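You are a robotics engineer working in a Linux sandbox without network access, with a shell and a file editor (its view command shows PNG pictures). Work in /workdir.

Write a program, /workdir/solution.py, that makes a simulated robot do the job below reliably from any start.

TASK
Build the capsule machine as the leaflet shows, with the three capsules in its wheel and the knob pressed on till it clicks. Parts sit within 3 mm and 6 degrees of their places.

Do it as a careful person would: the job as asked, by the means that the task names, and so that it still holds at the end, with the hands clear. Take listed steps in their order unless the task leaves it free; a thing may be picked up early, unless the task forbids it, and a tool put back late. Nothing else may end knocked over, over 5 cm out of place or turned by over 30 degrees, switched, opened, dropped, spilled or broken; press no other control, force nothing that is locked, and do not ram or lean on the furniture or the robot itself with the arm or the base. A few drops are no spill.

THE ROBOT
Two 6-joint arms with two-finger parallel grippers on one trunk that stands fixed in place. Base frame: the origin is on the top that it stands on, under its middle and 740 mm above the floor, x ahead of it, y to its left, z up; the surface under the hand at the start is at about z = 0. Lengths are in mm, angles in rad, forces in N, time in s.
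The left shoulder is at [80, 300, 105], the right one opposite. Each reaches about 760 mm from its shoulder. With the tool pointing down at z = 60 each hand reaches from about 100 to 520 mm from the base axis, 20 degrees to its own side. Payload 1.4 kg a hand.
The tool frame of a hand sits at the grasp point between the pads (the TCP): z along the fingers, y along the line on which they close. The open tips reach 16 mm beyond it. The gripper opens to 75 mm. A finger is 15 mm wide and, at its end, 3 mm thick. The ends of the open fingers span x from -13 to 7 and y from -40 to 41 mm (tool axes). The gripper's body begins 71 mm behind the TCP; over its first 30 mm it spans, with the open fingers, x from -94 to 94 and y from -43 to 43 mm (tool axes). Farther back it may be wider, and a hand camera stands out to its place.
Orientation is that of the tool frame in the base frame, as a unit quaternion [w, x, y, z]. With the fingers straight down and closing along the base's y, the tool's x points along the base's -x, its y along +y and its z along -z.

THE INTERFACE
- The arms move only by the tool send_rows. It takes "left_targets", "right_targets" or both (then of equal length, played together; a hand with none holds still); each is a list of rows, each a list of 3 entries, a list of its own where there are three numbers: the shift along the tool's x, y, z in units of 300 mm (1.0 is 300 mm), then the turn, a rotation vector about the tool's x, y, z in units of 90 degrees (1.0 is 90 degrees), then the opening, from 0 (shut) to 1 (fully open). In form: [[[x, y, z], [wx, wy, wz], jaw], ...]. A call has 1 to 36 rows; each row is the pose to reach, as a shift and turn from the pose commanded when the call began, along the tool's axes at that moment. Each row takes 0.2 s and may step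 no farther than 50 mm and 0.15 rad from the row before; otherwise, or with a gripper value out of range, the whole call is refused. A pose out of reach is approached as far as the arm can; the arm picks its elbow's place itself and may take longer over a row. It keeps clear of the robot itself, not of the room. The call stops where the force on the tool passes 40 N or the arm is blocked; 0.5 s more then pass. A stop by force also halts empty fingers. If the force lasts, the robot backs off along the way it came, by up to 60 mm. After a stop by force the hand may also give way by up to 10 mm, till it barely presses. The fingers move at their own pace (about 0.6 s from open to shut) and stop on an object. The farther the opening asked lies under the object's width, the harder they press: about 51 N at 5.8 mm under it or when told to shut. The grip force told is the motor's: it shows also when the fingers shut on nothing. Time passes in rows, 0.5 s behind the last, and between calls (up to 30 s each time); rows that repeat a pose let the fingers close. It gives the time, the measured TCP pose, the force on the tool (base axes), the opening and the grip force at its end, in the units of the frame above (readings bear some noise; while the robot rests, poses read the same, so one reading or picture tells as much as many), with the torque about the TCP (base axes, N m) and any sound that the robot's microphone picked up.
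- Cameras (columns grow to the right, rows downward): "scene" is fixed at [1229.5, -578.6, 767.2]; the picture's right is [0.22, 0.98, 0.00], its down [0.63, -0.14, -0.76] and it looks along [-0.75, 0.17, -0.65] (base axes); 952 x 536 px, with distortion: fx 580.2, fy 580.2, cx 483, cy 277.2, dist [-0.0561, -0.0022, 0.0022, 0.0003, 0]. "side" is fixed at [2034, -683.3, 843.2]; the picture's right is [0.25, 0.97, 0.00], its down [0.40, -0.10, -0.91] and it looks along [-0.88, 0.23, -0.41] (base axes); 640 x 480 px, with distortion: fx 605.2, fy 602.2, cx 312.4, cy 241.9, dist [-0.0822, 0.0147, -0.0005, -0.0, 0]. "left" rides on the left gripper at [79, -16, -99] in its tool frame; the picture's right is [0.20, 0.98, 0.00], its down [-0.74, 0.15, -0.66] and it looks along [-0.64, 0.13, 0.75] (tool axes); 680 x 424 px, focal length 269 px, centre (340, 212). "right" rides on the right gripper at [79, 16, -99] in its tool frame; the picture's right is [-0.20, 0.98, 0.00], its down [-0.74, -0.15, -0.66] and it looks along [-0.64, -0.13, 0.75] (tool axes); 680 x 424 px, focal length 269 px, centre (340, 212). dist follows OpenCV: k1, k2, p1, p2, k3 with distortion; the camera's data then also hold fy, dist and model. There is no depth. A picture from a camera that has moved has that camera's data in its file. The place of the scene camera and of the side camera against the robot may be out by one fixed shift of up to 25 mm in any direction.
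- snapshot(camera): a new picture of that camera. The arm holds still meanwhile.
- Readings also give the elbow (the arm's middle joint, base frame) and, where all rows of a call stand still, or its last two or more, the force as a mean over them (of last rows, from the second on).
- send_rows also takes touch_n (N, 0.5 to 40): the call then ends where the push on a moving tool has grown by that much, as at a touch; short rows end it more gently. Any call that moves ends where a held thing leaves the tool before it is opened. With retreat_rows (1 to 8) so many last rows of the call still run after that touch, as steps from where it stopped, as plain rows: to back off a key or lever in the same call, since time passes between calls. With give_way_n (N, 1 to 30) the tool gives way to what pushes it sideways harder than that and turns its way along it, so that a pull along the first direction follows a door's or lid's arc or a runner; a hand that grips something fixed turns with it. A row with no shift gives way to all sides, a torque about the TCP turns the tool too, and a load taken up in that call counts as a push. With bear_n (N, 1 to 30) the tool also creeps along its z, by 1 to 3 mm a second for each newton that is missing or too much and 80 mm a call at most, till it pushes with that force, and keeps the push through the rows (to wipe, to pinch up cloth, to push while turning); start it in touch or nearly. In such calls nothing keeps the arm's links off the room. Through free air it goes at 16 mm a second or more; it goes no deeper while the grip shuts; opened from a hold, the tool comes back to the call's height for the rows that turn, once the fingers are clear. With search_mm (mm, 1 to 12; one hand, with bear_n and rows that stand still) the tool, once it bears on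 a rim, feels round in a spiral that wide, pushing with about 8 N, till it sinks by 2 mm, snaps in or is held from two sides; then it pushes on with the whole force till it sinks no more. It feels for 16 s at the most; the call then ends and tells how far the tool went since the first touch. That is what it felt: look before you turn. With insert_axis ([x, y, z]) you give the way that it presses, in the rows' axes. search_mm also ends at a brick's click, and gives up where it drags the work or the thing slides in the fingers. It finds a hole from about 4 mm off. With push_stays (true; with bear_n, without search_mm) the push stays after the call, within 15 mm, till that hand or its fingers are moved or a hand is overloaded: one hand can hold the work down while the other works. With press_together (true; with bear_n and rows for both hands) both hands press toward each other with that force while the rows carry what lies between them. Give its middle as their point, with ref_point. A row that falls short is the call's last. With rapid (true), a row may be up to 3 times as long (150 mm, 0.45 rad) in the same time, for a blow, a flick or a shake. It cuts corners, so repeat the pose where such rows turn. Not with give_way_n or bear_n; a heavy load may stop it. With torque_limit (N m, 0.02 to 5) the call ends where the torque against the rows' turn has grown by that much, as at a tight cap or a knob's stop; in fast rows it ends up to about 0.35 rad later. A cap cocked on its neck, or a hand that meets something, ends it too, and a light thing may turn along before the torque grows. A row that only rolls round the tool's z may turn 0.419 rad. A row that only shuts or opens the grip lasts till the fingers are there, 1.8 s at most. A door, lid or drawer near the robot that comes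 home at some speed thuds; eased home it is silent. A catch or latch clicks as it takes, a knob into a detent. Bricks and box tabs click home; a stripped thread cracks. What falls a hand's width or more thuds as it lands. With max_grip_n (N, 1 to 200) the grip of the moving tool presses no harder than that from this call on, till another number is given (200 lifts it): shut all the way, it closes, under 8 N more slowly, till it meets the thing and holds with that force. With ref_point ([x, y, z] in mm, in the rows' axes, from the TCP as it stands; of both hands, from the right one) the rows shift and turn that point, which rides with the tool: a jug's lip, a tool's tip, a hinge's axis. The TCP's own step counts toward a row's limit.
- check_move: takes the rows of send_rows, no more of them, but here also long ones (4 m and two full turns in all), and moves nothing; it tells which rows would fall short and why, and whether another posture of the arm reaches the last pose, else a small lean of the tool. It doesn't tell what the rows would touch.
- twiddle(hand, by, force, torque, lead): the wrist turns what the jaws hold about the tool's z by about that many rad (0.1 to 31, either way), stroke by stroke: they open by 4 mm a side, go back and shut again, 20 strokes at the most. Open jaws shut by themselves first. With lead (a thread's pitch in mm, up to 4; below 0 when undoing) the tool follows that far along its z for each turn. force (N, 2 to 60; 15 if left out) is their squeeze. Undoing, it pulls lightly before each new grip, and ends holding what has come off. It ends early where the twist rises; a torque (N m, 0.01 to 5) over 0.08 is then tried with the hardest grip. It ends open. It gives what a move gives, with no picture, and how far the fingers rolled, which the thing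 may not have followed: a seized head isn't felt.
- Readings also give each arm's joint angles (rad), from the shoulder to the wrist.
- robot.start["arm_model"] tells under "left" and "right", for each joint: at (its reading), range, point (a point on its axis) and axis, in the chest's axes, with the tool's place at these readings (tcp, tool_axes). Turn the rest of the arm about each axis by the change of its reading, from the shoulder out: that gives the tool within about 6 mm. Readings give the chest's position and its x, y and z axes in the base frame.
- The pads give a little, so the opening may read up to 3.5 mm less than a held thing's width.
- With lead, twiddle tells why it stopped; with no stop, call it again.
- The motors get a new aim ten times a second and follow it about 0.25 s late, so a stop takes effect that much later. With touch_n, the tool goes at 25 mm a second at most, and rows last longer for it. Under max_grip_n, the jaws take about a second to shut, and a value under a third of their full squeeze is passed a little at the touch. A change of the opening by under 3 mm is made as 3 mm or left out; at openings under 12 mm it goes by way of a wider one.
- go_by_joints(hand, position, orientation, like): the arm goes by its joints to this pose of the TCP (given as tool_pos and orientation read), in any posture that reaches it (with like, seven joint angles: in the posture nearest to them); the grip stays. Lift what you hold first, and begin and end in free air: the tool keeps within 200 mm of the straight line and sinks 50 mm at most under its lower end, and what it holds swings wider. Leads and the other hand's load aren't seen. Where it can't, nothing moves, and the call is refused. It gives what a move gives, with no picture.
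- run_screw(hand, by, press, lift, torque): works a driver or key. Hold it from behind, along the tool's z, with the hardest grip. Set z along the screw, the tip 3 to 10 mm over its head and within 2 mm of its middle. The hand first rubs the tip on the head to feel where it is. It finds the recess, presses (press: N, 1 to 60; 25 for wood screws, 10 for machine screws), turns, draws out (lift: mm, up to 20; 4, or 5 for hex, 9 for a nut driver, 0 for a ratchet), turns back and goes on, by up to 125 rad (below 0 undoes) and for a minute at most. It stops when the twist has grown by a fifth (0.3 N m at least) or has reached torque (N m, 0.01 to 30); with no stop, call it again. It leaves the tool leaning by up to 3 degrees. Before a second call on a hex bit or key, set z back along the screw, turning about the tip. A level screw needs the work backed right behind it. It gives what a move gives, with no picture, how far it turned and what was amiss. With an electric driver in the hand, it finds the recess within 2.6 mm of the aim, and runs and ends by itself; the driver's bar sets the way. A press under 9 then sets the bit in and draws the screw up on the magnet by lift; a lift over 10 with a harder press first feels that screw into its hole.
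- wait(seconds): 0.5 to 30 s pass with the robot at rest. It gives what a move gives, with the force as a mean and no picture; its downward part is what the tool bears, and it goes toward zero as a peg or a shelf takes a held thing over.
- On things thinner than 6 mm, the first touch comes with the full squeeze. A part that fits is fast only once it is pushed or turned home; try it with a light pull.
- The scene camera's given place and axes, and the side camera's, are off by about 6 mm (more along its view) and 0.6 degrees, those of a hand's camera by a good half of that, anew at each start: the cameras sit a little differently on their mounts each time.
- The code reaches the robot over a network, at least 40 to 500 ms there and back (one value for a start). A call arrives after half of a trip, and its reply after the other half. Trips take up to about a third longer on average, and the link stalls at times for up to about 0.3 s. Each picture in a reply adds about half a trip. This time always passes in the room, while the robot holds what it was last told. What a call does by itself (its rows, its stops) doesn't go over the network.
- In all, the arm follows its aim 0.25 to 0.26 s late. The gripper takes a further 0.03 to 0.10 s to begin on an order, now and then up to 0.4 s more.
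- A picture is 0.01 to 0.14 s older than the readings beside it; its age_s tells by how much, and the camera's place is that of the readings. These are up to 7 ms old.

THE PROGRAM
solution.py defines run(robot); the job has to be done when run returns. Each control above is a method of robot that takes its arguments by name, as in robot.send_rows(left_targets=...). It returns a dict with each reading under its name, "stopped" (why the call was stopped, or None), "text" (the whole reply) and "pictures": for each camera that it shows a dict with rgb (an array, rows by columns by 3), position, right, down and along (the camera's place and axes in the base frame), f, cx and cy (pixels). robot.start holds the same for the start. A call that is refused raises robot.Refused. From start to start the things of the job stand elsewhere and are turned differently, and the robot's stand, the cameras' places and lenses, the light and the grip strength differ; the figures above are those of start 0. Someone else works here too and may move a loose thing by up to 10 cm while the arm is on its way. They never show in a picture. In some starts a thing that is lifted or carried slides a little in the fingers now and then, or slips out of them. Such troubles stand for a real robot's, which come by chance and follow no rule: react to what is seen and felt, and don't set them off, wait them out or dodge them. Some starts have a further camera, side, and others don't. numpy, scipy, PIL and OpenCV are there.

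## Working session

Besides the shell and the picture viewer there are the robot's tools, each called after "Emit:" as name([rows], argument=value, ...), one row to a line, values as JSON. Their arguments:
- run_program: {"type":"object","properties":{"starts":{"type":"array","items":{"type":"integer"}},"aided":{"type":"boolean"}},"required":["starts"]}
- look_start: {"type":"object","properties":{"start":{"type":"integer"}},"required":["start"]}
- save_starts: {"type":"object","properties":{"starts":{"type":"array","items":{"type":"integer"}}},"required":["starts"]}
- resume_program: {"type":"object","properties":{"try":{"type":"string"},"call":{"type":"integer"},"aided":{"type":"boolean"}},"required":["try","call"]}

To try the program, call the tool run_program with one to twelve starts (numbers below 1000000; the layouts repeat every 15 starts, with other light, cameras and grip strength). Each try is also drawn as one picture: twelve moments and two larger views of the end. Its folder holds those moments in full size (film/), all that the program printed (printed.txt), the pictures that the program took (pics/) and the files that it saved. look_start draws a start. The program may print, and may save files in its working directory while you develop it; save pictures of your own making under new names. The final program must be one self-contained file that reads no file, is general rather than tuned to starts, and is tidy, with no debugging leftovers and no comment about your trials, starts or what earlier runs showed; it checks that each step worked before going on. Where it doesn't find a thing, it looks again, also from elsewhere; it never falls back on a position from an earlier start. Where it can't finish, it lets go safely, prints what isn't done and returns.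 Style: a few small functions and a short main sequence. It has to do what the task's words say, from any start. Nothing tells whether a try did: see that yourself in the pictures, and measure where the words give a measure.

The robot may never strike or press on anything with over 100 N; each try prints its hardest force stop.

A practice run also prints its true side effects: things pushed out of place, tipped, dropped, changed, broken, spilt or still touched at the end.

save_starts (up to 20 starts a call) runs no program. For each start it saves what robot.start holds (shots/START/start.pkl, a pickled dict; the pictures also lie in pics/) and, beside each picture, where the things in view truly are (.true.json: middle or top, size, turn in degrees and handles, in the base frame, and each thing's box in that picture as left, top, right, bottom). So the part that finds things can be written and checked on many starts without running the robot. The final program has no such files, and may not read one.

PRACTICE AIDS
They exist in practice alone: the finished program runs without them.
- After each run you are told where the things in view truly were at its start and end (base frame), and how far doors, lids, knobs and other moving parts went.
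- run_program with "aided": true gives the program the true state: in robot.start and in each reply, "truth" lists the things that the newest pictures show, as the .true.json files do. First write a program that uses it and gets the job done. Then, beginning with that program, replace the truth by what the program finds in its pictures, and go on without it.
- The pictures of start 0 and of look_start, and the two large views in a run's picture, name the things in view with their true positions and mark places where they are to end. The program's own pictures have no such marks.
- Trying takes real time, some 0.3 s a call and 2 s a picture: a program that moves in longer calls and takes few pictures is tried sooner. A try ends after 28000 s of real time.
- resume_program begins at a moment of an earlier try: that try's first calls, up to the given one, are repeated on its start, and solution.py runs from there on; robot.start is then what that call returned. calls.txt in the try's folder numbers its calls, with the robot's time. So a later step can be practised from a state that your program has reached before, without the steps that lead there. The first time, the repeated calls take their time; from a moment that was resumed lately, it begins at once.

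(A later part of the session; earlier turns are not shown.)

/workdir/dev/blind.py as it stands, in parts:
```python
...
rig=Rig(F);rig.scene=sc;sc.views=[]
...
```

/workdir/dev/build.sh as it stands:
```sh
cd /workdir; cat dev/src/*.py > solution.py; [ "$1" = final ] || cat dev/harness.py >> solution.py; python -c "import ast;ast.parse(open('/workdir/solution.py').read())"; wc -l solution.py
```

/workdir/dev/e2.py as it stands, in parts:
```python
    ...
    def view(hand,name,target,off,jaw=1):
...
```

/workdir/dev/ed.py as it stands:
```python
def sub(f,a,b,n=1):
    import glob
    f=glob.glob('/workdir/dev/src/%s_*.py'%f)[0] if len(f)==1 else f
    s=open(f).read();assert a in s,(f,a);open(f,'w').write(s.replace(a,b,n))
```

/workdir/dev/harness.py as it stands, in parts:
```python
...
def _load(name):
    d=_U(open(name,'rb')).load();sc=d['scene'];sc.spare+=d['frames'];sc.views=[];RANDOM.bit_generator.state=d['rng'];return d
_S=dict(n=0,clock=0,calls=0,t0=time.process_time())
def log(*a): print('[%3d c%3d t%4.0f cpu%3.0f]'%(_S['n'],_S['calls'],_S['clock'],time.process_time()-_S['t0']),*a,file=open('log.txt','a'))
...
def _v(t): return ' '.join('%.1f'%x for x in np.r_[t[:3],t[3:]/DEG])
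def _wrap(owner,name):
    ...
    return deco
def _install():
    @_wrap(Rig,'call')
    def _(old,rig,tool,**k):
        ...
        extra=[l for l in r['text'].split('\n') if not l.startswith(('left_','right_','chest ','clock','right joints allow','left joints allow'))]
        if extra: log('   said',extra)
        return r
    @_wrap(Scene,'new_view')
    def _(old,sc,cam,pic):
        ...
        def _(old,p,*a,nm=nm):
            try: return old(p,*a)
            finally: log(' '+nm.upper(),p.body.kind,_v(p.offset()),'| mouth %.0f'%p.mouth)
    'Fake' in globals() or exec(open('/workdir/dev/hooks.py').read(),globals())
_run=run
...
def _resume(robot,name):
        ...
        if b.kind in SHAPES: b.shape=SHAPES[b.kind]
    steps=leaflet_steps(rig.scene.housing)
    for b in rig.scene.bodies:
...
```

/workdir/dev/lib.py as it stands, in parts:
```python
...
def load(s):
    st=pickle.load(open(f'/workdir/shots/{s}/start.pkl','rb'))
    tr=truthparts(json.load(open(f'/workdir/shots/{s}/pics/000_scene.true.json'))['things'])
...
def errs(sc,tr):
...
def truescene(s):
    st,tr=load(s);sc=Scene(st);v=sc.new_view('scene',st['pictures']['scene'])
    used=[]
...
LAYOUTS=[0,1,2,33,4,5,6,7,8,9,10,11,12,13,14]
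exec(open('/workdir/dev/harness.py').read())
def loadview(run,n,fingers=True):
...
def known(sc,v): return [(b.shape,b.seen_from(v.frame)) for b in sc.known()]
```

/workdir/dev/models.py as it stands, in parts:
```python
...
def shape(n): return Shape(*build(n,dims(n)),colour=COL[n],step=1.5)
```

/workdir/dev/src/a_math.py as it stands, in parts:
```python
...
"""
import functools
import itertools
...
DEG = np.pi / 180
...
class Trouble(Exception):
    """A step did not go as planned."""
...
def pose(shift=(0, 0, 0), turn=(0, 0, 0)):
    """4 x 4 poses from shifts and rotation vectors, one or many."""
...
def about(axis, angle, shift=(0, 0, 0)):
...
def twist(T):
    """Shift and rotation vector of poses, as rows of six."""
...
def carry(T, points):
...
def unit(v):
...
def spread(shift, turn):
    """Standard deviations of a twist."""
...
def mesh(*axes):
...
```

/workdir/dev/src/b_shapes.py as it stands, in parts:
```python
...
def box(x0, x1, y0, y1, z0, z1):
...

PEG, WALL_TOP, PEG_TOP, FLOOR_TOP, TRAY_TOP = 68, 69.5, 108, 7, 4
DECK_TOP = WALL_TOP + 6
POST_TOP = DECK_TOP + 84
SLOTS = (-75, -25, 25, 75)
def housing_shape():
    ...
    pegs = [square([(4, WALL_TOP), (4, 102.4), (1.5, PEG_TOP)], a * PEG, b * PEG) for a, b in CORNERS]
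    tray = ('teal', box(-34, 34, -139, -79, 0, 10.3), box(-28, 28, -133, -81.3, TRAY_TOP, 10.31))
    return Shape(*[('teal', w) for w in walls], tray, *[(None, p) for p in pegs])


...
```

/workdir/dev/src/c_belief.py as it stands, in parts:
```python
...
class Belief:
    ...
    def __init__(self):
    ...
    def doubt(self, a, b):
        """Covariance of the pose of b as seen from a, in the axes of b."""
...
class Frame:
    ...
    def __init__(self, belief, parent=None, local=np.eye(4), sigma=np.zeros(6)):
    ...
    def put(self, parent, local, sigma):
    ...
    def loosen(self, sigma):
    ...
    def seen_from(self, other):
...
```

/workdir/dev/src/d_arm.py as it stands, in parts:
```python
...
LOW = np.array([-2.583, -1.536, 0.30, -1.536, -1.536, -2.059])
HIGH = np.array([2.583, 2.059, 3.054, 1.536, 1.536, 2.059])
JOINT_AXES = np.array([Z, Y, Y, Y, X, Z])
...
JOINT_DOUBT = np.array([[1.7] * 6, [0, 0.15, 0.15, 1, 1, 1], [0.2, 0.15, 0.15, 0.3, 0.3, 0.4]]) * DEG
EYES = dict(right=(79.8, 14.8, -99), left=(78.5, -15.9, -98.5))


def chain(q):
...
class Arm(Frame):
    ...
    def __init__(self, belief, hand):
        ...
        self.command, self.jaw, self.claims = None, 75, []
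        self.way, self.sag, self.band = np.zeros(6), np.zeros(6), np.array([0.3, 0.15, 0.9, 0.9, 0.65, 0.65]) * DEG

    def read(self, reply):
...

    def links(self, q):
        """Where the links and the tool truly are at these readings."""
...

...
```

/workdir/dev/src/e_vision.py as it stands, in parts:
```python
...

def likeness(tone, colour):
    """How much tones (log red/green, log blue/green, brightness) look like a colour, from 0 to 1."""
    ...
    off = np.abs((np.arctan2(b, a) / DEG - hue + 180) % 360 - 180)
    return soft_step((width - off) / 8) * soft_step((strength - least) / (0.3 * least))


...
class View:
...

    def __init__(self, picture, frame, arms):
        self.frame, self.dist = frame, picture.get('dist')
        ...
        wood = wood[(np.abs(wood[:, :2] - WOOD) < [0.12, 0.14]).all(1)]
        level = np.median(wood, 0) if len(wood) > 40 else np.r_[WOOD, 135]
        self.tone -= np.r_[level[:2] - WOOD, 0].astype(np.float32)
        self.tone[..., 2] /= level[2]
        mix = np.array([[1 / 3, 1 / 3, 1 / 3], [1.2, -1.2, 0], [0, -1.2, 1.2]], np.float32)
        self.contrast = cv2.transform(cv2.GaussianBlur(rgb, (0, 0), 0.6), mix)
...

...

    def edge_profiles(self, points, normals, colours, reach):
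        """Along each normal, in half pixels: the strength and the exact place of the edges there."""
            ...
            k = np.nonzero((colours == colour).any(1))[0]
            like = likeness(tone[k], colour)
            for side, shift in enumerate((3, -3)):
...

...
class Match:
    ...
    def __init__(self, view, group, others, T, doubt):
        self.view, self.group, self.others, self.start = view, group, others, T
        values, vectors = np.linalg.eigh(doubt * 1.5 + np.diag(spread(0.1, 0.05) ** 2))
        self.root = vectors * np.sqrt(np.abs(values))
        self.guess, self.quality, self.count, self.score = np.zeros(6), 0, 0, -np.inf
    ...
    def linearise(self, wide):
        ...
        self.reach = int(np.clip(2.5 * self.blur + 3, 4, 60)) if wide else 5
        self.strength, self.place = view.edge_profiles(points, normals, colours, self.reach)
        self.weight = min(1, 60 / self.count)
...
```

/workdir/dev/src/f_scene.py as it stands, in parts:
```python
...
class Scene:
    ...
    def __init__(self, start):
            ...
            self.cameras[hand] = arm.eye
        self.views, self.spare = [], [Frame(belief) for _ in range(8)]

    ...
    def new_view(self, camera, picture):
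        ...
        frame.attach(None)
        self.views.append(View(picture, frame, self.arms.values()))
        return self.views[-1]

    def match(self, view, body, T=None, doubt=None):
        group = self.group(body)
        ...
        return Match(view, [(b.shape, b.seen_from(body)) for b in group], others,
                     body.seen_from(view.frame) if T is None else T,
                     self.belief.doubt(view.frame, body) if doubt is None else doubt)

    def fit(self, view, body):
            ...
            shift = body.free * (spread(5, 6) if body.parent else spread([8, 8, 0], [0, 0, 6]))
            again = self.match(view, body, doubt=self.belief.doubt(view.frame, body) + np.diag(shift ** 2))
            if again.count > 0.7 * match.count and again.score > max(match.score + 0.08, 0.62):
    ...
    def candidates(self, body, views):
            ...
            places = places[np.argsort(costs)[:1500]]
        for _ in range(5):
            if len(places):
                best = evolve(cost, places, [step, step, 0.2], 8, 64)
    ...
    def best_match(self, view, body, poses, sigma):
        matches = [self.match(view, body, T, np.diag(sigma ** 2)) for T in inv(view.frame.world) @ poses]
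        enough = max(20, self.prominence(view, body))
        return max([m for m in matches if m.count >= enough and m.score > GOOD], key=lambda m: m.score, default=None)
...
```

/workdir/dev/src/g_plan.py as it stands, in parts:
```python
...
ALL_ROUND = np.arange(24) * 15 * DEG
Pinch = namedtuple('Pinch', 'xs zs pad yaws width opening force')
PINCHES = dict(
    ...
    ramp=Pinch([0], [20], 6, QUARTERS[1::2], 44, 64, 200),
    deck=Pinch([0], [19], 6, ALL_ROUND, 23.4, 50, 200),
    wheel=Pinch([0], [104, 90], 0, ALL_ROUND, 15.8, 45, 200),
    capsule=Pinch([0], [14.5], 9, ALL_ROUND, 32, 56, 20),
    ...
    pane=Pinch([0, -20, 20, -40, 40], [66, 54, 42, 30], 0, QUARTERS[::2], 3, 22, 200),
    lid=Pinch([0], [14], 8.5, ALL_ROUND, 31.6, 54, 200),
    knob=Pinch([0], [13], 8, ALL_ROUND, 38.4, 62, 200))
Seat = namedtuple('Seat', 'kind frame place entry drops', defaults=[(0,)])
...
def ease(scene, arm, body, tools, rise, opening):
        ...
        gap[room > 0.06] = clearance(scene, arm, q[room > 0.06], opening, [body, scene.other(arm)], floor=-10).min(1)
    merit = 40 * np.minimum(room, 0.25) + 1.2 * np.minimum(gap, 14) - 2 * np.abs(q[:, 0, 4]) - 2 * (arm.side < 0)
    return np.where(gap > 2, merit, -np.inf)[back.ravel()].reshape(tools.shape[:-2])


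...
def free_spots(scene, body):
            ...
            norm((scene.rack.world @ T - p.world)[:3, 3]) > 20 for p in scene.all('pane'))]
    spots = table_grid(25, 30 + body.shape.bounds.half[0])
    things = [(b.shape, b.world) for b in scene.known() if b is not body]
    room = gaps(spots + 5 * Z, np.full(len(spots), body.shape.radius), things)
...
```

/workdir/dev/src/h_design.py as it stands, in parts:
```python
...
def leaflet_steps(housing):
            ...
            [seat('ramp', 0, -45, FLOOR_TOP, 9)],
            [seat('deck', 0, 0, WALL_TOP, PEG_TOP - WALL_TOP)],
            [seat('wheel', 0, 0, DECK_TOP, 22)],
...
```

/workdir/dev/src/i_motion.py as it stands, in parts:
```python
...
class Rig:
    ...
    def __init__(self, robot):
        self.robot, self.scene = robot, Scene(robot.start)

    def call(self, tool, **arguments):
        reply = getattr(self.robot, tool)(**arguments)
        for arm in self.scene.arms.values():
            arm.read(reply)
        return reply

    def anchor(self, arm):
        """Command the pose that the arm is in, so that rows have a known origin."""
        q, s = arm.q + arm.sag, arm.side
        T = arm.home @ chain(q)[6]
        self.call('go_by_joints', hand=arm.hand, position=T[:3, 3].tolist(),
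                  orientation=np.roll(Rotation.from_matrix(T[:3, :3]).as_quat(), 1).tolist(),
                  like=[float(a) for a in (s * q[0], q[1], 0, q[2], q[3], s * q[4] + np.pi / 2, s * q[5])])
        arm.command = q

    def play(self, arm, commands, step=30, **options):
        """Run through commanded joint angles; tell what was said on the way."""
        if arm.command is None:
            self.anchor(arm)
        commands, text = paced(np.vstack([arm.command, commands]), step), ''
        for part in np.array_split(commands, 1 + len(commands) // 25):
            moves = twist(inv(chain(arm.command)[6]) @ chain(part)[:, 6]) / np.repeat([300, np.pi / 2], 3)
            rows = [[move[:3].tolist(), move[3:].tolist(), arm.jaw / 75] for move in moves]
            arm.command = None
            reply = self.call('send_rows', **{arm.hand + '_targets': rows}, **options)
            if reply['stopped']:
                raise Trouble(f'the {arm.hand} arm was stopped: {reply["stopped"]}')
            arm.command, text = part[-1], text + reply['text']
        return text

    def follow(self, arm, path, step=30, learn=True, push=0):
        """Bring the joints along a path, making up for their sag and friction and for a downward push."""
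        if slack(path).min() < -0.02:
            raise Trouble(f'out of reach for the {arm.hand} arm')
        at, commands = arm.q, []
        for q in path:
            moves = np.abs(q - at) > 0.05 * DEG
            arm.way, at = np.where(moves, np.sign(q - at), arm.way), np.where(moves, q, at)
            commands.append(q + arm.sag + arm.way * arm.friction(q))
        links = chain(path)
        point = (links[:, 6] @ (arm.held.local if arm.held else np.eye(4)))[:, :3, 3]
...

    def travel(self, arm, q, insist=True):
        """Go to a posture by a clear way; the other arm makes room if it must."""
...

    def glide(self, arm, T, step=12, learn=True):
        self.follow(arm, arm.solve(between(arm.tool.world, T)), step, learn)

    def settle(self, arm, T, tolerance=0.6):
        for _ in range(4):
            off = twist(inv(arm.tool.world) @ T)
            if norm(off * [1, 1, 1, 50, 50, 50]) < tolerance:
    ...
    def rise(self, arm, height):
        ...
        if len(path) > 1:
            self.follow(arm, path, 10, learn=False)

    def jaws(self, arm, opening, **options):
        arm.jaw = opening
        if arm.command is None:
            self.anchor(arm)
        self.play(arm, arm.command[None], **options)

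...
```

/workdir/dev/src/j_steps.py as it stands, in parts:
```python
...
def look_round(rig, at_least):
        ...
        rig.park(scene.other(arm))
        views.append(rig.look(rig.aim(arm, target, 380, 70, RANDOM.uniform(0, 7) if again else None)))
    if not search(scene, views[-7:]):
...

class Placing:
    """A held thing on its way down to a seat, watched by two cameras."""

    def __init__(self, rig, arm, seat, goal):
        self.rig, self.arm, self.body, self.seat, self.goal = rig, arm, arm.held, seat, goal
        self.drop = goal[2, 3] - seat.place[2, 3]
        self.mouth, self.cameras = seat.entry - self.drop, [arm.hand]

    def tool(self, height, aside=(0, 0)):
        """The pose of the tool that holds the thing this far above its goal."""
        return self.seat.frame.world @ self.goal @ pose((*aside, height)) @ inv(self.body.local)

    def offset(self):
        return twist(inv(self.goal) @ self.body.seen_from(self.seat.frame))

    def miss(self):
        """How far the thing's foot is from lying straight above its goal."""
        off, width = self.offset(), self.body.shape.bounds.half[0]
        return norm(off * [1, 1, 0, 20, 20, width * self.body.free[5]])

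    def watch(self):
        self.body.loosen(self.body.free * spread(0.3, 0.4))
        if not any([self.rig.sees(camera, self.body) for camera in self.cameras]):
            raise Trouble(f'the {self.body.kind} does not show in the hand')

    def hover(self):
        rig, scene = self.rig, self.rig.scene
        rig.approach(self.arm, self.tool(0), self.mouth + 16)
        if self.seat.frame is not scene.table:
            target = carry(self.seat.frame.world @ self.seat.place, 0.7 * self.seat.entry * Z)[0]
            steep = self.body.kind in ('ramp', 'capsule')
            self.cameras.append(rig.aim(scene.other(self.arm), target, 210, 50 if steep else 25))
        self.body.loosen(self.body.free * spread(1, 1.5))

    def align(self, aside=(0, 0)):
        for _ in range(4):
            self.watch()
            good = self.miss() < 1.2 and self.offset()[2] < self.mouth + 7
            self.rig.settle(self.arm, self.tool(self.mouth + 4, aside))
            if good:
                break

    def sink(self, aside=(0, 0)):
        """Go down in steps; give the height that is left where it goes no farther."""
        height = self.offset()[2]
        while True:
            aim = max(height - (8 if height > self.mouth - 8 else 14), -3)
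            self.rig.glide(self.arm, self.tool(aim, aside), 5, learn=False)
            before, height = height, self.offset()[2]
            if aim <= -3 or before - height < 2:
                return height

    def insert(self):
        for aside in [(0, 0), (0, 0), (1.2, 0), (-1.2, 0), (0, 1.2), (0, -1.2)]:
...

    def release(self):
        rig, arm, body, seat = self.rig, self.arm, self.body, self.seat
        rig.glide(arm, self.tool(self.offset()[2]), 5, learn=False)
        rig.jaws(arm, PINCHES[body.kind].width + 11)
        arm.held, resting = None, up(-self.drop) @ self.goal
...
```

```bash
cd /workdir && cat > tmp/lv.py <<'EOF'
exec(open('/workdir/dev/lib.py').read())
for run in ('010_start6','010_start0'):
  out={}
  for n in range(1,70,2):
    sc,cam,p=loadview(run,n);v=sc.new_view(cam,p)
    rgb=p['rgb'].astype(np.float32);log=np.log(cv2.GaussianBlur(rgb,(0,0),.8)+8)
    tone=np.dstack([log[...,0]-log[...,1],log[...,2]-log[...,1],np.exp(log.mean(2))-8])
    top=carry(inv(v.frame.world),table_grid(12));top=top[v.shows(top)]
    d,_,_=v.cast(unit(top),known(sc,v)+v.hands);top=top[d>norm(top,axis=1)]
    w=sample(tone,v.project(top));w=w[(np.abs(w[:,:2]-WOOD)<[.12,.14]).all(1)]
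    if len(w)>5: out.setdefault(cam,[]).append('%d:%d %.2f %.2f %d/%d'%(n,len(w),*np.median(w,0),rgb.mean()))
  for k in out: print(run,k,' | '.join(out[k][:14]))
EOF
python tmp/lv.py
```

```text
010_start6 scene 1:3421 0.12 -0.25 141/137 | 39:3186 0.13 -0.25 140/138 | 55:3118 0.13 -0.25 139/137
010_start6 right 3:1131 0.10 -0.23 147/121 | 5:1270 0.11 -0.22 126/110 | 9:963 0.10 -0.21 153/117 | 11:852 0.10 -0.23 112/89 | 13:179 0.14 -0.29 96/125 | 15:432 0.11 -0.25 119/96 | 17:369 0.11 -0.26 112/95 | 19:412 0.11 -0.25 125/98 | 29:471 0.10 -0.21 146/105 | 31:379 0.09 -0.20 141/98 | 33:460 0.10 -0.22 135/98 | 35:408 0.10 -0.21 131/102 | 37:389 0.10 -0.21 133/103 | 41:314 0.10 -0.20 131/86
010_start6 left 7:1427 0.13 -0.23 158/123 | 21:600 0.13 -0.23 161/108 | 23:605 0.13 -0.22 175/119 | 25:565 0.13 -0.22 156/107 | 27:594 0.13 -0.23 167/113Traceback (most recent call last):
  File "/workdir/tmp/lv.py", line 5, in <module>
    sc,cam,p=loadview(run,n);v=sc.new_view(cam,p)
             ~~~~~~~~^^^^^^^
  File "<string>", line 56, in loadview
IndexError: list index out of range
```

```bash
cd /workdir && cat > tmp/e1.py <<'EOF'
import sys;sys.path.insert(0,'/workdir/dev')
from ed import sub
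sub('b','PEG, WALL_TOP, PEG_TOP, FLOOR_TOP, TRAY_TOP = 68, 69.5, 108, 7, 4\nDECK_TOP = WALL_TOP + 6\n','PEG, WALL_TOP, PEG_TOP, FLOOR_TOP, TRAY_TOP = 68, 70, 108, 10, 6\nDECK_TOP = 78\n')
sub('b',"box(-34, 34, -139, -79, 0, 10.3), box(-28, 28, -133, -81.3, TRAY_TOP, 10.31)","box(-34, 34, -139, -79, 0, 10), box(-28, 28, -133.5, -82, TRAY_TOP, 10.01)")
sub('h',"seat('deck', 0, 0, WALL_TOP, PEG_TOP - WALL_TOP)","seat('deck', 0, 0, DECK_TOP - 6, PEG_TOP - DECK_TOP + 6)")
# light level per camera
sub('e',"def __init__(self, picture, frame, arms):","def __init__(self, picture, frame, arms, levels):")
sub('e',"""        level = np.median(wood, 0) if len(wood) > 40 else np.r_[WOOD, 135]
        self.tone -= np.r_[level[:2] - WOOD, 0].astype(np.float32)
        self.tone[..., 2] /= level[2]
""","""        if len(wood) > 600:
            levels.append(np.median(wood, 0))
        level = np.median(levels or [np.r_[WOOD, 135]], 0)
        self.tone -= np.r_[level[:2] - WOOD, 0].astype(np.float32)
        self.tone[..., 2] /= levels[-1][2] if len(wood) > 600 else level[2]
""")
sub('f',"View(picture, frame, self.arms.values())","View(picture, frame, self.arms.values(), self.levels[camera])")
sub('f',"        self.views, self.spare =","        self.levels = {camera: [] for camera in self.cameras}\n        self.views, self.spare =")
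sub('e',"def likeness(tone, colour):","def likeness(tone, colour, lenient=False):")
sub('e',"""    return soft_step((width - off) / 8) * soft_step((strength - least) / (0.3 * least))
""","""    like = soft_step((width + 11 * lenient - off) / 8) * soft_step((strength - least) / (0.3 * least))
    return np.maximum(like, 0.4 * lenient * soft_step((0.62 - bright) / 0.15))
""")
sub('e',"def edge_profiles(self, points, normals, colours, reach):","def edge_profiles(self, points, normals, colours, reach, lenient):")
sub('e',"like = likeness(tone[k], colour)","like = likeness(tone[k], colour, lenient)")
sub('e',"        self.view, self.group, self.others, self.start = view, group, others, T\n","        self.view, self.group, self.others, self.start = view, group, others, T\n        self.close = norm(T[:3, 3]) < 300\n")
sub('e',"view.edge_profiles(points, normals, colours, self.reach)","view.edge_profiles(points, normals, colours, self.reach, self.close)")
sub('f',"""        matches = [self.match(view, body, T, np.diag(sigma ** 2)) for T in inv(view.frame.world) @ poses]
""","""        matches = []
        for T in poses:
            body.put(None, T, sigma)
            matches.append(self.match(view, body))
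""")
sub('f',"""    def match(self, view, body, T=None, doubt=None):""","""    def match(self, view, body, shift=np.zeros(6)):""")
sub('f',"""                     body.seen_from(view.frame) if T is None else T,
                     self.belief.doubt(view.frame, body) if doubt is None else doubt)""","""                     body.seen_from(view.frame), self.belief.doubt(view.frame, body) + np.diag(shift ** 2))""")
sub('f',"again = self.match(view, body, doubt=self.belief.doubt(view.frame, body) + np.diag(shift ** 2))","again = self.match(view, body, shift)")
sub('/workdir/dev/harness.py',"sc.views=[];","sc.views=[];sc.__dict__.setdefault('levels',{c:[] for c in sc.cameras});")
EOF
python tmp/e1.py && cat > tmp/first.py <<'EOF'
exec(open('/workdir/dev/lib.py').read())
for s in sorted(int(d) for d in os.listdir('/workdir/shots'))[int(sys.argv[1])::2]:
    st,tr=load(s);sc=Scene(st);v=sc.new_view('scene',st['pictures']['scene'])
    r=[k for k in ('housing','deck','wheel','lid','leaflet') if not sc.find(sc.all(k)[0],[v])]
    try: bad=[(b.kind,np.round(e)) for b,e in errs(sc,tr)[0].items() if e[0]>8 or abs(e[1])>8]
    except Exception: bad='?'
    if r or bad: print(s,r,bad)
EOF
(python tmp/first.py 0 & python tmp/first.py 1; wait) 2>&1 | tail -30; ls shots | wc -l
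```

```text
10 ['housing'] []
14 ['deck'] []
16 ['deck'] []
23 ['housing'] []
7 ['deck'] []
11 ['deck', 'wheel'] []
20 ['housing'] []
26 ['wheel'] []
28 ['deck'] []
123456 ['deck'] []
33
```

```bash
cd /workdir && cat > tmp/e2.py <<'EOF'
import sys;sys.path.insert(0,'/workdir/dev')
from ed import sub
import re
sub('d',"HIGH = np.array([2.583, 2.059, 3.054, 1.536, 1.536, 2.059])","HIGH = np.array([2.583, 2.059, 3.054, 1.48, 1.536, 2.059])")
sub('d',"""        self.way, self.sag, self.band = np.zeros(6), np.zeros(6), np.array([0.3, 0.15, 0.9, 0.9, 0.65, 0.65]) * DEG
""","""        self.way, self.sag, self.extra = np.zeros((3, 6))
        self.band = np.array([0.3, 0.15, 0.85, 0.8, 0.55, 0.5]) * DEG
""")
sub('d','''    def links(self, q):''','''    def commands(self, path, push):
        """Commands that take the joints along a path, in spite of sag, friction, the load and a downward push."""
        at, commands = self.q, []
        caution = 0.25 * (np.abs(path[-1] - at).max() < 0.06)
        for q, friction in zip(path, self.friction(path)):
            moves = np.abs(q - at) > DEAD_BAND
            way = np.where(moves, np.sign(q - at), self.way)
            self.extra = np.where(way == self.way, self.extra, -caution * way * friction)
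            self.way, at = way, np.where(moves, q, at)
            commands.append(q + self.sag + way * friction + self.extra)
        links = chain(path)
        point = (links[:, 6] @ (self.held.local if self.held else np.eye(4)))[:, :3, 3]
        force = np.multiply.outer((PINCHES[self.held.kind].weight if self.held else 0) - push, Z)
        return np.clip(commands + joint_torques(links, point, force) / STIFFNESS, LOW - 0.03, HIGH + 0.05)

    def learn(self, start, goal):
        """Draw the lesson from how far a free move has missed its goal."""
        miss = np.clip(goal - self.q, -1.5 * DEG, 1.5 * DEG)
        moved = np.abs(self.q - start) > DEAD_BAND / 2
        lasting = 0.15 * moved * (self.extra + miss)
        self.extra += miss - 2 * lasting + 0.12 * self.way * self.friction(goal) * ~moved * (miss * self.way > DEAD_BAND)
        self.sag = np.clip(self.sag + lasting, -2 * DEG, 2 * DEG)
        self.band = np.clip(self.band + lasting * self.way, -0.3 * DEG, 2 * DEG)

    def links(self, q):''')
sub('d',"EYES = dict(right=(79.8, 14.8, -99), left=(78.5, -15.9, -98.5))\n","DEAD_BAND = np.array([0.04, 0.04, 0.05, 0.1, 0.1, 0.15]) * DEG\n")
s=open('/workdir/dev/src/i_motion.py').read()
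a=s.index("    def call(self");b=s.index("    def travel(")
s=s[:a]+'''    def call(self, tool, **arguments):
        try:
            reply = getattr(self.robot, tool)(**arguments)
        except self.robot.Refused as refusal:
            raise Trouble(f'{tool} was refused: {refusal}') from refusal
        for arm in self.scene.arms.values():
            arm.read(reply)
        return reply

    def anchor(self, arm):
        """Command the pose that the arm is in, so that rows have a known origin."""
        q, s = arm.q + arm.sag, arm.side
        T = arm.home @ chain(q)[6]
        arm.command, arm.way = q, np.zeros(6)
        with contextlib.suppress(Trouble):
            self.call('go_by_joints', hand=arm.hand, position=T[:3, 3].tolist(),
                      orientation=np.roll(Rotation.from_matrix(T[:3, :3]).as_quat(), 1).tolist(),
                      like=[float(a) for a in (s * q[0], q[1], 0, q[2], q[3], s * q[4] + np.pi / 2, s * q[5])])

    def play(self, arm, commands, step=30, **options):
        """Run through commanded joint angles; tell what was said on the way."""
        commands, text = paced(np.vstack([arm.command, commands]), step), ''
        for part in np.array_split(commands, 1 + len(commands) // 25):
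            moves = twist(inv(chain(arm.command)[6]) @ chain(part)[:, 6]) / np.repeat([300, np.pi / 2], 3)
            rows = [[move[:3].tolist(), move[3:].tolist(), arm.jaw / 75] for move in moves]
            reply = self.call('send_rows', **{arm.hand + '_targets': rows}, **options)
            arm.command, text = part[-1], text + reply['text']
            if reply['stopped']:
                self.anchor(arm)
                raise Trouble(f'the {arm.hand} arm was stopped: {reply["stopped"]}')
        return text

    def follow(self, arm, path, step=30, free=True, push=0):
        """Bring the joints along a path, through free air or in touch with something."""
        if slack(path).min() < -0.02:
            raise Trouble(f'out of reach for the {arm.hand} arm')
        start = arm.q
        text = self.play(arm, arm.commands(path, push), step)
        if free and np.abs(path[-1] - arm.q).max() > 2.5 * DEG:
            self.anchor(arm)
        elif free:
            arm.learn(start, path[-1])
        return text

'''+s[b:]
s=s.replace('''        self.robot, self.scene = robot, Scene(robot.start)
''','''        self.robot, self.scene = robot, Scene(robot.start)
        for arm in self.scene.arms.values():
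            self.anchor(arm)
''')
s=s.replace('''    def glide(self, arm, T, step=12, learn=True):
        self.follow(arm, arm.solve(between(arm.tool.world, T)), step, learn)''','''    def glide(self, arm, T, step=12, free=True):
        self.follow(arm, arm.solve(between(arm.tool.world, T)), step, free)''')
s=s.replace("self.follow(arm, path, 10, learn=False)","self.follow(arm, path, 10, free=False)")
s=s.replace('''        arm.jaw = opening
        if arm.command is None:
            self.anchor(arm)
        self.play(arm, arm.command[None], **options)''','''        """Work the fingers while the joints are at ease."""
        arm.jaw, arm.way, arm.extra = opening, np.zeros(6), np.zeros(6)
        self.play(arm, (arm.q + arm.sag)[None], **options)''')
s=s.replace("for _ in range(4):\n            off = twist","for _ in range(5):\n            off = twist")
open('/workdir/dev/src/i_motion.py','w').write(s)
sub('a',"import functools","import contextlib\nimport functools")
# grips: weights
s=open('/workdir/dev/src/g_plan.py').read()
s=s.replace("'xs zs pad yaws width opening force')","'xs zs pad yaws width opening force weight', defaults=[200, 0.3])")
s=s.replace("23.4, 50, 200)","23.4, 50, weight=1.7)").replace("15.8, 45, 200)","15.8, 45, weight=0.6)").replace("31.6, 54, 200)","31.6, 54, weight=1.9)").replace(", 200),",'),').replace("62, 200))","62))")
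s=s.replace('''    spots = table_grid(25, 30 + body.shape.bounds.half[0])
''','''    spots = carry(TABLE, mesh(np.arange(-430, 510, 25), np.arange(-120, 300 - body.shape.bounds.half[0], 25), [0]))
    spots = spots[norm(spots, axis=1) > 220]
''')
s=s.replace("- 2 * (arm.side < 0)\n","- 2 * (arm.side < 0)\n    merit -= 12 * np.maximum(0.95 - q[:, 0, 2], 0)\n")
open('/workdir/dev/src/g_plan.py','w').write(s)
s=open('/workdir/dev/src/j_steps.py').read()
a=s.index("    def sink(");b=s.index("    def insert(")
s=s[:a]+'''    def sink(self, aside=(0, 0)):
        """Go down in steps till the thing is home or bears on something."""
        aim = height = self.offset()[2]
        while height > 0.3 and height - aim < (6 if height < 2.5 else 18):
            aim = max(min(aim, height) - (4 if height > self.mouth - 5 else 12), -3 if aim > -3 else aim - 5)
            path = self.arm.solve(between(self.arm.tool.world, self.tool(max(aim, height - 12, -3), aside)))
            push = 0.45 * max(max(height - 12, -3) - aim, 0)
            self.rig.follow(self.arm, path, 5, False, push)
            height = self.offset()[2]

'''+s[b:]
s=s.replace("        rig.glide(arm, self.tool(self.offset()[2]), 5, learn=False)\n","        rig.glide(arm, arm.tool.world, free=False)\n")
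s=s.replace("rig.aim(arm, target, 380, 70,","rig.aim(arm, target, 260 + max(scene.unseen_height(), 120), 70,")
open('/workdir/dev/src/j_steps.py','w').write(s)
# harness: truth logging
h=open('/workdir/dev/harness.py').read()
h=h.replace("""        if extra: log('   said',extra)
""","""        if extra: log('   said',extra)
        if r.get('truth'): _S['truth']=r['truth']
""")
h=h.replace("""    'Fake' in globals()""","""    @_wrap(Rig,'look')
    def _(old,rig,*a,**k):
        R=rig.robot
        class W:
            def snapshot(s,**kk):
                r=R.snapshot(**kk)
                if r.get('truth'): _S['truth']=r['truth']
                return r
        rig.robot=W()
        try: return old(rig,*a,**k)
        finally: rig.robot=R
    'Fake' in globals()""")
h=h.replace("""_v(p.offset()),'| mouth %.0f'%p.mouth)""","""_v(p.offset()),'| m%.0f'%p.mouth,_true(p) if nm!='sink' else '')""")
h=h.replace("def _install():","""_NAME={'machine housing':'housing','capsule ramp':'ramp','catch cup':'cup','deck plate':'deck','dosing wheel':'wheel','prize capsule':'capsule','grooved post':'post','window pane':'pane'}
def _true(p):
    tr=_S.pop('truth',None)
    if not tr or p.seat.frame is not p.rig.scene.housing: return ''
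    P=[(_NAME.get(t['name'],t['name']),about(Z,t.get('yaw',0)*DEG,[*t['centre'][:2],t['foot_top_z'][0]])) for t in (tr['things'] if isinstance(tr,dict) else tr) if 'centre' in t]
    for n,T in P:
        if n=='housing': _S['H']=T@pose((0,30,0))
    c=[twist(inv(p.goal)@inv(_S['H'])@T) for n,T in P if n==p.body.kind and 'H' in _S]
    if not c: return ''
    e=min(c,key=lambda e:norm(e[:3]));per=PERIOD.get(p.body.kind,360) or 360
    return 'TRUE %.1f %.1f %.1f yaw %.1f'%(*e[:3],(e[5]/DEG+per/2)%per-per/2)
def _install():""")
h=h.replace("    steps=leaflet_steps","    for a in rig.scene.arms.values(): a.__dict__.setdefault('extra',np.zeros(6))\n    steps=leaflet_steps")
open('/workdir/dev/harness.py','w').write(h)
EOF
python tmp/e2.py && echo "" > dev/hooks.py && bash dev/build.sh && grep -n "Refused" dev/fake.py dev/blind.py | head -3; sed -n 1,40p dev/blind.py | cut -c1-200; cat dev/blind_hooks.py | cut -c1-200
```

```text
1732 solution.py
exec(open('/workdir/dev/fake.py').read().split("if __name__")[0])
n=sys.argv[1];os.makedirs('/workdir/tmp/b'+n,exist_ok=True);os.chdir('/workdir/tmp/b'+n);open('log.txt','w')
st,tr,sc,v=fullscene(n);F=Fake(n)
_install()
rig=Rig(F);rig.scene=sc;sc.views=[]
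Arm.friction=lambda s,q:np.zeros(6)
Rig.look=lambda s,c,skip=():None
Rig.sees=lambda s,c,b:True
Scene.follow_up=lambda s,v,b:None
Scene.fit=lambda s,v,b:True
def _dump(*a,**k): pass
_rep=F.rep
def rep():
    r=_rep()
    for h in F.q:
        r[h+'_finger_force']=0
        if F.o[h]<1: r[h+'_opening']=PINCHES[_S['kind']].width
    return r
F.rep=rep
@_wrap(globals(),'grasp')
def _(old,rig,arm,body,grip): _S['kind']=body.kind;old(rig,arm,body,grip)
@_wrap(Placing,'sink')
def _(old,p,*a):
    old(p,*a);p.rig.glide(p.arm,p.tool(0))
exec(open('/workdir/dev/blind_hooks.py').read())
try: blind_run(rig)
except Exception: log(traceback.format_exc())
log('END',[b.kind for b in sc.bodies if b.kind in PINCHES and not b.seat])
def blind_run(rig):
    steps=leaflet_steps(rig.scene.housing);build(rig,steps[:4]+steps[5:])
```

```bash
cd /workdir && cat > tmp/e3.py <<'EOF'
s=open('/workdir/dev/src/j_steps.py').read()
a=s.index("class Placing:");b=s.index("    def release(")
s=s[:a]+'''class Placing:
    """A held thing on its way down to a seat, watched by two cameras."""

    def __init__(self, rig, arm, seat, goal):
        self.rig, self.arm, self.body, self.seat, self.goal = rig, arm, arm.held, seat, goal
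        self.drop = goal[2, 3] - seat.place[2, 3]
        self.mouth, self.cameras, self.aside = seat.entry - self.drop, [arm.hand], np.zeros(2)

    def tool(self, height):
        """The pose of the tool that holds the thing this far above its goal."""
        return self.seat.frame.world @ self.goal @ pose((*self.aside, height)) @ inv(self.body.local)

    def offset(self):
        return twist(inv(self.goal @ pose((*self.aside, 0))) @ self.body.seen_from(self.seat.frame))

    def height(self):
        return self.offset()[2]

    def miss(self):
        """How far the thing's foot is from lying straight above its goal."""
        return norm(self.offset() * [1, 1, 0, 20, 20, self.body.shape.bounds.half[0] * self.body.free[5]])

    def watch(self):
        self.body.loosen(self.body.free * spread(0.3, 0.4))
        if not any([self.rig.sees(camera, self.body) for camera in self.cameras]):
            raise Trouble(f'the {self.body.kind} does not show in the hand')

    def hover(self):
        rig, scene = self.rig, self.rig.scene
        rig.approach(self.arm, self.tool(0), self.mouth + 16)
        if self.seat.frame is not scene.table:
            target = carry(self.seat.frame.world @ self.seat.place, 0.7 * self.seat.entry * Z)[0]
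            steep = self.body.kind in ('ramp', 'capsule')
            self.cameras.append(rig.aim(scene.other(self.arm), target, 210, 50 if steep else 25))
        self.body.loosen(self.body.free * spread(1, 1.5))

    def align(self):
        """Bring the thing just above the mouth of its seat."""
        for _ in range(3):
            self.watch()
            if self.miss() < 1.5 and self.height() < self.mouth + 11:
                break
            self.rig.settle(self.arm, self.tool(self.mouth + 8), 1.2)
        for height in (5, 3, 1.5, 1.5, 1.5):
            if self.height() > self.mouth + 2.5 or self.miss() > 0.8:
                self.rig.glide(self.arm, self.tool(self.mouth + height))

    def lower(self, height, push=0):
        path = self.arm.solve(between(self.arm.tool.world, self.tool(height)))
        return self.rig.follow(self.arm, path, 5, False, push)

    def sink(self):
        """Go down in steps till the thing is home or bears on something."""
        height, push = self.height(), 0
        while height > 0.3 and push < (3 if height < 2.5 else 9):
            self.lower(max(height - (5 if height > self.mouth - 5 else 12), -2), push)
            before, height = height, self.height()
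            push += 2.5 * (before - height < 1.5)

    def insert(self):
        for self.aside in [(0, 0), (0, 0), (1.2, 0), (-1.2, 0), (0, 1.2), (0, -1.2)]:
            self.align()
            self.sink()
            self.watch()
            if self.height() < 1.8:
                return
            self.rig.rise(self.arm, self.mouth + 9 - self.height())
        raise Trouble(f'the {self.body.kind} does not go in')

'''+s[b:]
open('/workdir/dev/src/j_steps.py','w').write(s)
EOF
python tmp/e3.py && sed -i 's/^class Fake.*/&\n    class Refused(Exception): pass/' dev/fake.py && bash dev/build.sh && python dev/blind.py 0 && grep -c "" tmp/b0/log.txt && grep "TROUBLE\|END\|Error\|Trace" tmp/b0/log.txt | head; cat > dev/hooks.py <<'EOF'
@_wrap(globals(),'build')
def _(old,rig,steps): old(rig,steps[:6])
EOF
cat > dev/lg.sh <<'EOF'
#!/bin/bash
# lg.sh RUN [from-view] [pattern]: condensed log
grep -v "   move\|   fit\|   fingers\|] view" /workdir/runs/$1/log.txt | awk -v n=${2:-0} '{v=substr($0,2,3)+0} v>=n || substr($0,1,1)!="["' | grep "${3:-.}" | sed -E 's/^\[ *([0-9]+) c *([0-9]+) t *([0-9]+) cpu *([0-9]+)\]/\1,\2/; s/-0\.0/0/g; s/\b0\.0\b/0/g; s/  +/ /g' | cut -c1-${W:-150}
EOF
chmod +x dev/lg.sh
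```

```text
1739 solution.py
30
[  0 c  2 t   0 cpu  1] Traceback (most recent call last):
ValueError: all the input array dimensions except for the concatenation axis must match exactly, but along dimension 1, the array at index 0 has size 1 and the array at index 1 has size 6
[  0 c  2 t   0 cpu  1] END ['deck', 'wheel', 'lid', 'ramp', 'knob', 'cup', 'capsule', 'capsule', 'capsule', 'post', 'post', 'post', 'post', 'pane', 'pane', 'pane', 'pane']
```

```bash
cd /workdir && sed -i 's/^rig=Rig(F);rig.scene=sc;sc.views=\[\]/rig=Rig(F);rig.scene=sc;sc.views=[];[rig.anchor(a) for a in sc.arms.values()]/' dev/blind.py && python dev/blind.py 0; grep "TROUBLE\|END\|Error\|Trace" tmp/b0/log.txt | head -5
```

```text
[  0 c  5 t   0 cpu  1] Traceback (most recent call last):
ValueError: operands could not be broadcast together with shapes (6,6) (80,6) 
[  0 c  5 t   0 cpu  1] END ['deck', 'wheel', 'lid', 'ramp', 'knob', 'cup', 'capsule', 'capsule', 'capsule', 'post', 'post', 'post', 'post', 'pane', 'pane', 'pane', 'pane']
```

```bash
cd /workdir && sed -i 's/Arm.friction=lambda s,q:np.zeros(6)/Arm.friction=lambda s,q:0*q/' dev/blind.py && python dev/blind.py 0; grep "TROUBLE\|END\|Error\|Trace" tmp/b0/log.txt | head -5
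```

```text
[  0 c400 t 476 cpu 16] END ['capsule', 'capsule', 'capsule']
```

Emit:
run_program(starts=[6,9,0], aided=true)

```text
start 6: the program ran to its end; ended at 1451 s after 933 calls; force stops 0; side effects: none; picture: runs/014_start6/film.png
truly, at the start (base frame, mm): machine housing middle [408.0, -230.0, 54.0], turned 140.0 degrees; capsule ramp middle [340.0, -41.0, 20.0], turned 151.0 degrees; catch cup middle [207.0, 82.0, 14.0], turned -138.0 degrees; deck plate middle [502.0, -441.0, 14.0], turned 133.0 degrees; dosing wheel middle [648.0, -659.0, 59.0], turned -91.0 degrees; prize capsule middle [729.0, -432.0, 15.0], turned 101.0 degrees; prize capsule middle [463.0, -568.0, 15.0], turned -141.0 degrees; prize capsule middle [549.0, -587.0, 15.0], turned -113.0 degrees; grooved post middle [261.0, -22.0, 47.0], turned 143.0 degrees; window pane middle [253.0, -92.0, 52.0], turned 140.0 degrees; grooved post middle [90.0, 13.0, 47.0], turned 133.0 degrees; window pane middle [221.0, -130.0, 52.0], turned 140.0 degrees; grooved post middle [35.0, -149.0, 47.0], turned 141.0 degrees; window pane middle [188.0, -169.0, 52.0], turned 140.0 degrees; grooved post middle [135.0, 46.0, 47.0], turned 120.0 degrees; window pane middle [156.0, -207.0, 52.0], turned 140.0 degrees
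truly, at the end (base frame, mm): machine housing middle [412.0, -229.0, 54.0], turned 139.0 degrees; capsule ramp middle [421.0, -219.0, 30.0], turned 139.0 degrees; catch cup middle [462.0, -171.0, 20.0], turned 139.0 degrees; deck plate middle [392.0, -252.0, 86.0], turned 139.0 degrees; dosing wheel middle [393.0, -252.0, 139.0], turned -40.0 degrees; prize capsule middle [729.0, -432.0, 15.0], turned 101.0 degrees; prize capsule middle [463.0, -568.0, 15.0], turned -141.0 degrees; prize capsule middle [549.0, -587.0, 15.0], turned -113.0 degrees; grooved post middle [261.0, -22.0, 47.0], turned 143.0 degrees; window pane middle [253.0, -92.0, 52.0], turned 140.0 degrees; grooved post middle [90.0, 13.0, 47.0], turned 133.0 degrees; window pane middle [221.0, -130.0, 52.0], turned 140.0 degrees; grooved post middle [35.0, -149.0, 47.0], turned 141.0 degrees; window pane middle [188.0, -169.0, 52.0], turned 140.0 degrees; grooved post middle [135.0, 46.0, 47.0], turned 120.0 degrees; window pane middle [156.0, -207.0, 52.0], turned 140.0 degrees

start 9: the program ran to its end; ended at 201 s after 59 calls; force stops 0; side effects: none; picture: runs/014_start9/film.png
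truly, at the start (base frame, mm): machine housing middle [308.0, -291.0, 54.0], turned 133.0 degrees; capsule ramp middle [329.0, 29.0, 20.0], turned 14.0 degrees; catch cup middle [455.0, -191.0, 14.0], turned -124.0 degrees; deck plate middle [456.0, -400.0, 14.0], turned 137.0 degrees; dosing wheel middle [666.0, -578.0, 59.0], turned 111.0 degrees; prize capsule middle [650.0, -411.0, 15.0], turned 9.0 degrees; prize capsule middle [727.0, -478.0, 15.0], turned -17.0 degrees; prize capsule middle [758.0, -414.0, 15.0], turned -176.0 degrees; grooved post middle [130.0, -20.0, 47.0], turned 104.0 degrees; window pane middle [263.0, -73.0, 52.0], turned 130.0 degrees; grooved post middle [170.0, 80.0, 47.0], turned 129.0 degrees; window pane middle [224.0, -105.0, 52.0], turned 130.0 degrees; grooved post middle [17.0, -81.0, 47.0], turned 162.0 degrees; window pane middle [186.0, -137.0, 52.0], turned 130.0 degrees; grooved post middle [99.0, 34.0, 47.0], turned 136.0 degrees; window pane middle [148.0, -169.0, 52.0], turned 130.0 degrees
truly, at the end (base frame, mm): machine housing middle [308.0, -291.0, 54.0], turned 133.0 degrees; capsule ramp middle [329.0, 29.0, 20.0], turned 14.0 degrees; catch cup middle [455.0, -191.0, 14.0], turned -124.0 degrees; deck plate middle [456.0, -400.0, 14.0], turned 137.0 degrees; dosing wheel middle [666.0, -578.0, 59.0], turned 111.0 degrees; prize capsule middle [650.0, -411.0, 15.0], turned 9.0 degrees; prize capsule middle [727.0, -478.0, 15.0], turned -17.0 degrees; prize capsule middle [758.0, -414.0, 15.0], turned -176.0 degrees; grooved post middle [130.0, -20.0, 47.0], turned 104.0 degrees; window pane middle [263.0, -73.0, 52.0], turned 130.0 degrees; grooved post middle [170.0, 80.0, 47.0], turned 129.0 degrees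; window pane middle [224.0, -105.0, 52.0], turned 130.0 degrees; grooved post middle [17.0, -81.0, 47.0], turned 162.0 degrees; window pane middle [186.0, -137.0, 52.0], turned 130.0 degrees; grooved post middle [99.0, 34.0, 47.0], turned 136.0 degrees; window pane middle [148.0, -169.0, 52.0], turned 130.0 degrees

start 0: the program ran to its end; ended at 1069 s after 581 calls; force stops 0; side effects: none; picture: runs/014_start0/film.png
truly, at the start (base frame, mm): machine housing middle [387.0, -268.0, 54.0], turned 128.0 degrees; capsule ramp middle [225.0, 69.0, 20.0], turned 54.0 degrees; catch cup middle [462.0, -70.0, 14.0], turned 179.0 degrees; deck plate middle [480.0, -472.0, 14.0], turned 147.0 degrees; dosing wheel middle [656.0, -582.0, 59.0], turned -69.0 degrees; prize capsule middle [792.0, -395.0, 15.0], turned -92.0 degrees; prize capsule middle [710.0, -485.0, 15.0], turned -36.0 degrees; prize capsule middle [793.0, -553.0, 15.0], turned 169.0 degrees; grooved post middle [133.0, -150.0, 47.0], turned 100.0 degrees; window pane middle [337.0, -57.0, 52.0], turned 134.0 degrees; grooved post middle [141.0, 37.0, 47.0], turned 122.0 degrees; window pane middle [301.0, -92.0, 52.0], turned 134.0 degrees; grooved post middle [62.0, -103.0, 47.0], turned 127.0 degrees; window pane middle [266.0, -127.0, 52.0], turned 134.0 degrees; grooved post middle [216.0, -16.0, 47.0], turned 140.0 degrees; window pane middle [230.0, -161.0, 52.0], turned 134.0 degrees
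truly, at the end (base frame, mm): machine housing middle [389.0, -268.0, 54.0], turned 128.0 degrees; capsule ramp middle [400.0, -259.0, 30.0], turned 128.0 degrees; catch cup middle [450.0, -220.0, 20.0], turned 129.0 degrees; deck plate middle [480.0, -472.0, 14.0], turned 147.0 degrees; dosing wheel middle [656.0, -582.0, 59.0], turned -69.0 degrees; prize capsule middle [792.0, -395.0, 15.0], turned -92.0 degrees; prize capsule middle [710.0, -485.0, 15.0], turned -36.0 degrees; prize capsule middle [793.0, -553.0, 15.0], turned 169.0 degrees; grooved post middle [133.0, -150.0, 47.0], turned 100.0 degrees; window pane middle [337.0, -57.0, 52.0], turned 134.0 degrees; grooved post middle [141.0, 37.0, 47.0], turned 122.0 degrees; window pane middle [301.0, -92.0, 52.0], turned 134.0 degrees; grooved post middle [62.0, -103.0, 47.0], turned 127.0 degrees; window pane middle [266.0, -127.0, 52.0], turned 134.0 degrees; grooved post middle [216.0, -16.0, 47.0], turned 140.0 degrees; window pane middle [230.0, -161.0, 52.0], turned 134.0 degrees
```

```bash
cd /workdir && dev/lg.sh 014_start9 8 "TROUBLE\|False\|Error\|said" | head -12; echo; dev/lg.sh 014_start0 0 "TROUBLE\|PLAN\|RELEASE\|Error\|said" | head -30; echo;  dev/lg.sh 014_start6 0 "TROUBLE\|PLAN\|RELEASE\|Error\|said" | head -40
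```

```text
8,21 find post3 False 
9,26 find post3 False 
10,28 find post3 False 
11,31 find post3 False 
12,36 find post3 False 
13,38 find post3 False 
14,41 find post3 False 
15,46 find post3 False 
16,49 find post3 False 
16,49 TROUBLE no place to look from for the right arm
17,50 find post3 False 
18,55 find post3 False 

16,48 PLAN cup right merit 47 tilt 8 grip [ 0. 1. 29.] to housing 0 -107.0 6.0 0 0 0
31,110 RELEASE cup 0.5 -0.4 -1.2 1.6 -0.1 0.2 | m7 TRUE 0.3 -0.6 0 yaw 1.0
32,111 PLAN ramp right merit 38 tilt 16 grip [ 0. 2. 26.] to housing 0 -45.0 10.0 0 0 0
73,298 TROUBLE the ramp does not go in
74,301 PLAN ramp right merit 34 tilt 16 grip [ 0. -1. 28.] to table 260.2 -397.9 0 0 0 90.0
78,320 RELEASE ramp -0.5 -1.6 0 0 0 0.2 | m10 
79,321 PLAN ramp right merit 42 tilt 24 grip [ 0. 2. 25.] to housing 0 -45.0 10.0 0 0 0
124,560 RELEASE ramp 0.1 -0.9 -0.3 -0.5 -0.4 -0.3 | m9 TRUE 0.3 0.8 0 yaw 0
125,561 PLAN deck right merit 53 tilt 8 grip [ 0. 1. 25.] to housing 0 0 72.0 0 0 0
127,569 TROUBLE the deck is not where it was
129,573 PLAN deck right merit 53 tilt 8 grip [ 0. 1. 25.] to housing 0 0 72.0 0 0 0
132,581 TROUBLE the deck is not where it was

9,23 PLAN cup right merit 44 tilt 8 grip [ 0. 1. 29.] to housing 0 -107.0 6.0 0 0 0
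22,76 RELEASE cup -0.2 -1.0 -2.0 0.1 -0.8 0.4 | m7 TRUE -1.0 0.4 0 yaw 0
23,77 PLAN ramp right merit 34 tilt 0 grip [ 0. 0. 26.] to table 313.4 -415.2 0 0 0 60.0
32,117 RELEASE ramp 0.7 0.1 0 0 0 0.1 | m10 
33,118 PLAN ramp right merit 42 tilt 24 grip [ 0. 2. 25.] to housing 0 -45.0 10.0 0 0 0
86,463 TROUBLE the ramp does not go in
87,466 PLAN ramp right merit 47 tilt 23 grip [ 0. 2. 25.] to housing 0 -45.0 10.0 0 0 0
135,789 TROUBLE the ramp does not go in
136,792 PLAN ramp right merit 46 tilt 20 grip [ 0. 1. 24.] to housing 0 -45.0 10.0 0 0 0
144,815 RELEASE ramp 0.2 0 -0.4 -1.4 0.1 0.1 | m9 TRUE -0.2 1.5 0 yaw 0
145,816 PLAN deck right merit 53 tilt 16 grip [ 1. 1. 25.] to housing 0 0 72.0 0 0 0
158,860 RELEASE deck 0.4 0 0.5 0 0.1 0.2 | m36 TRUE 0 0.5 0 yaw 0
159,861 PLAN wheel right merit 48 tilt 72 grip [ 0. 0. 104.] to housing 0 0 78.0 0 0 -90.0
172,909 RELEASE wheel 1.2 0.7 1.3 -0.1 0.1 0.2 | m22 TRUE 0.2 -0.7 2.0 yaw 1.0
173,910 PLAN capsule1 right merit 28 tilt 24 grip [ 2. 3. 23.] to housing -34.0 0 98.0 0 0 60.0
177,933 TROUBLE no grip on the capsule
```

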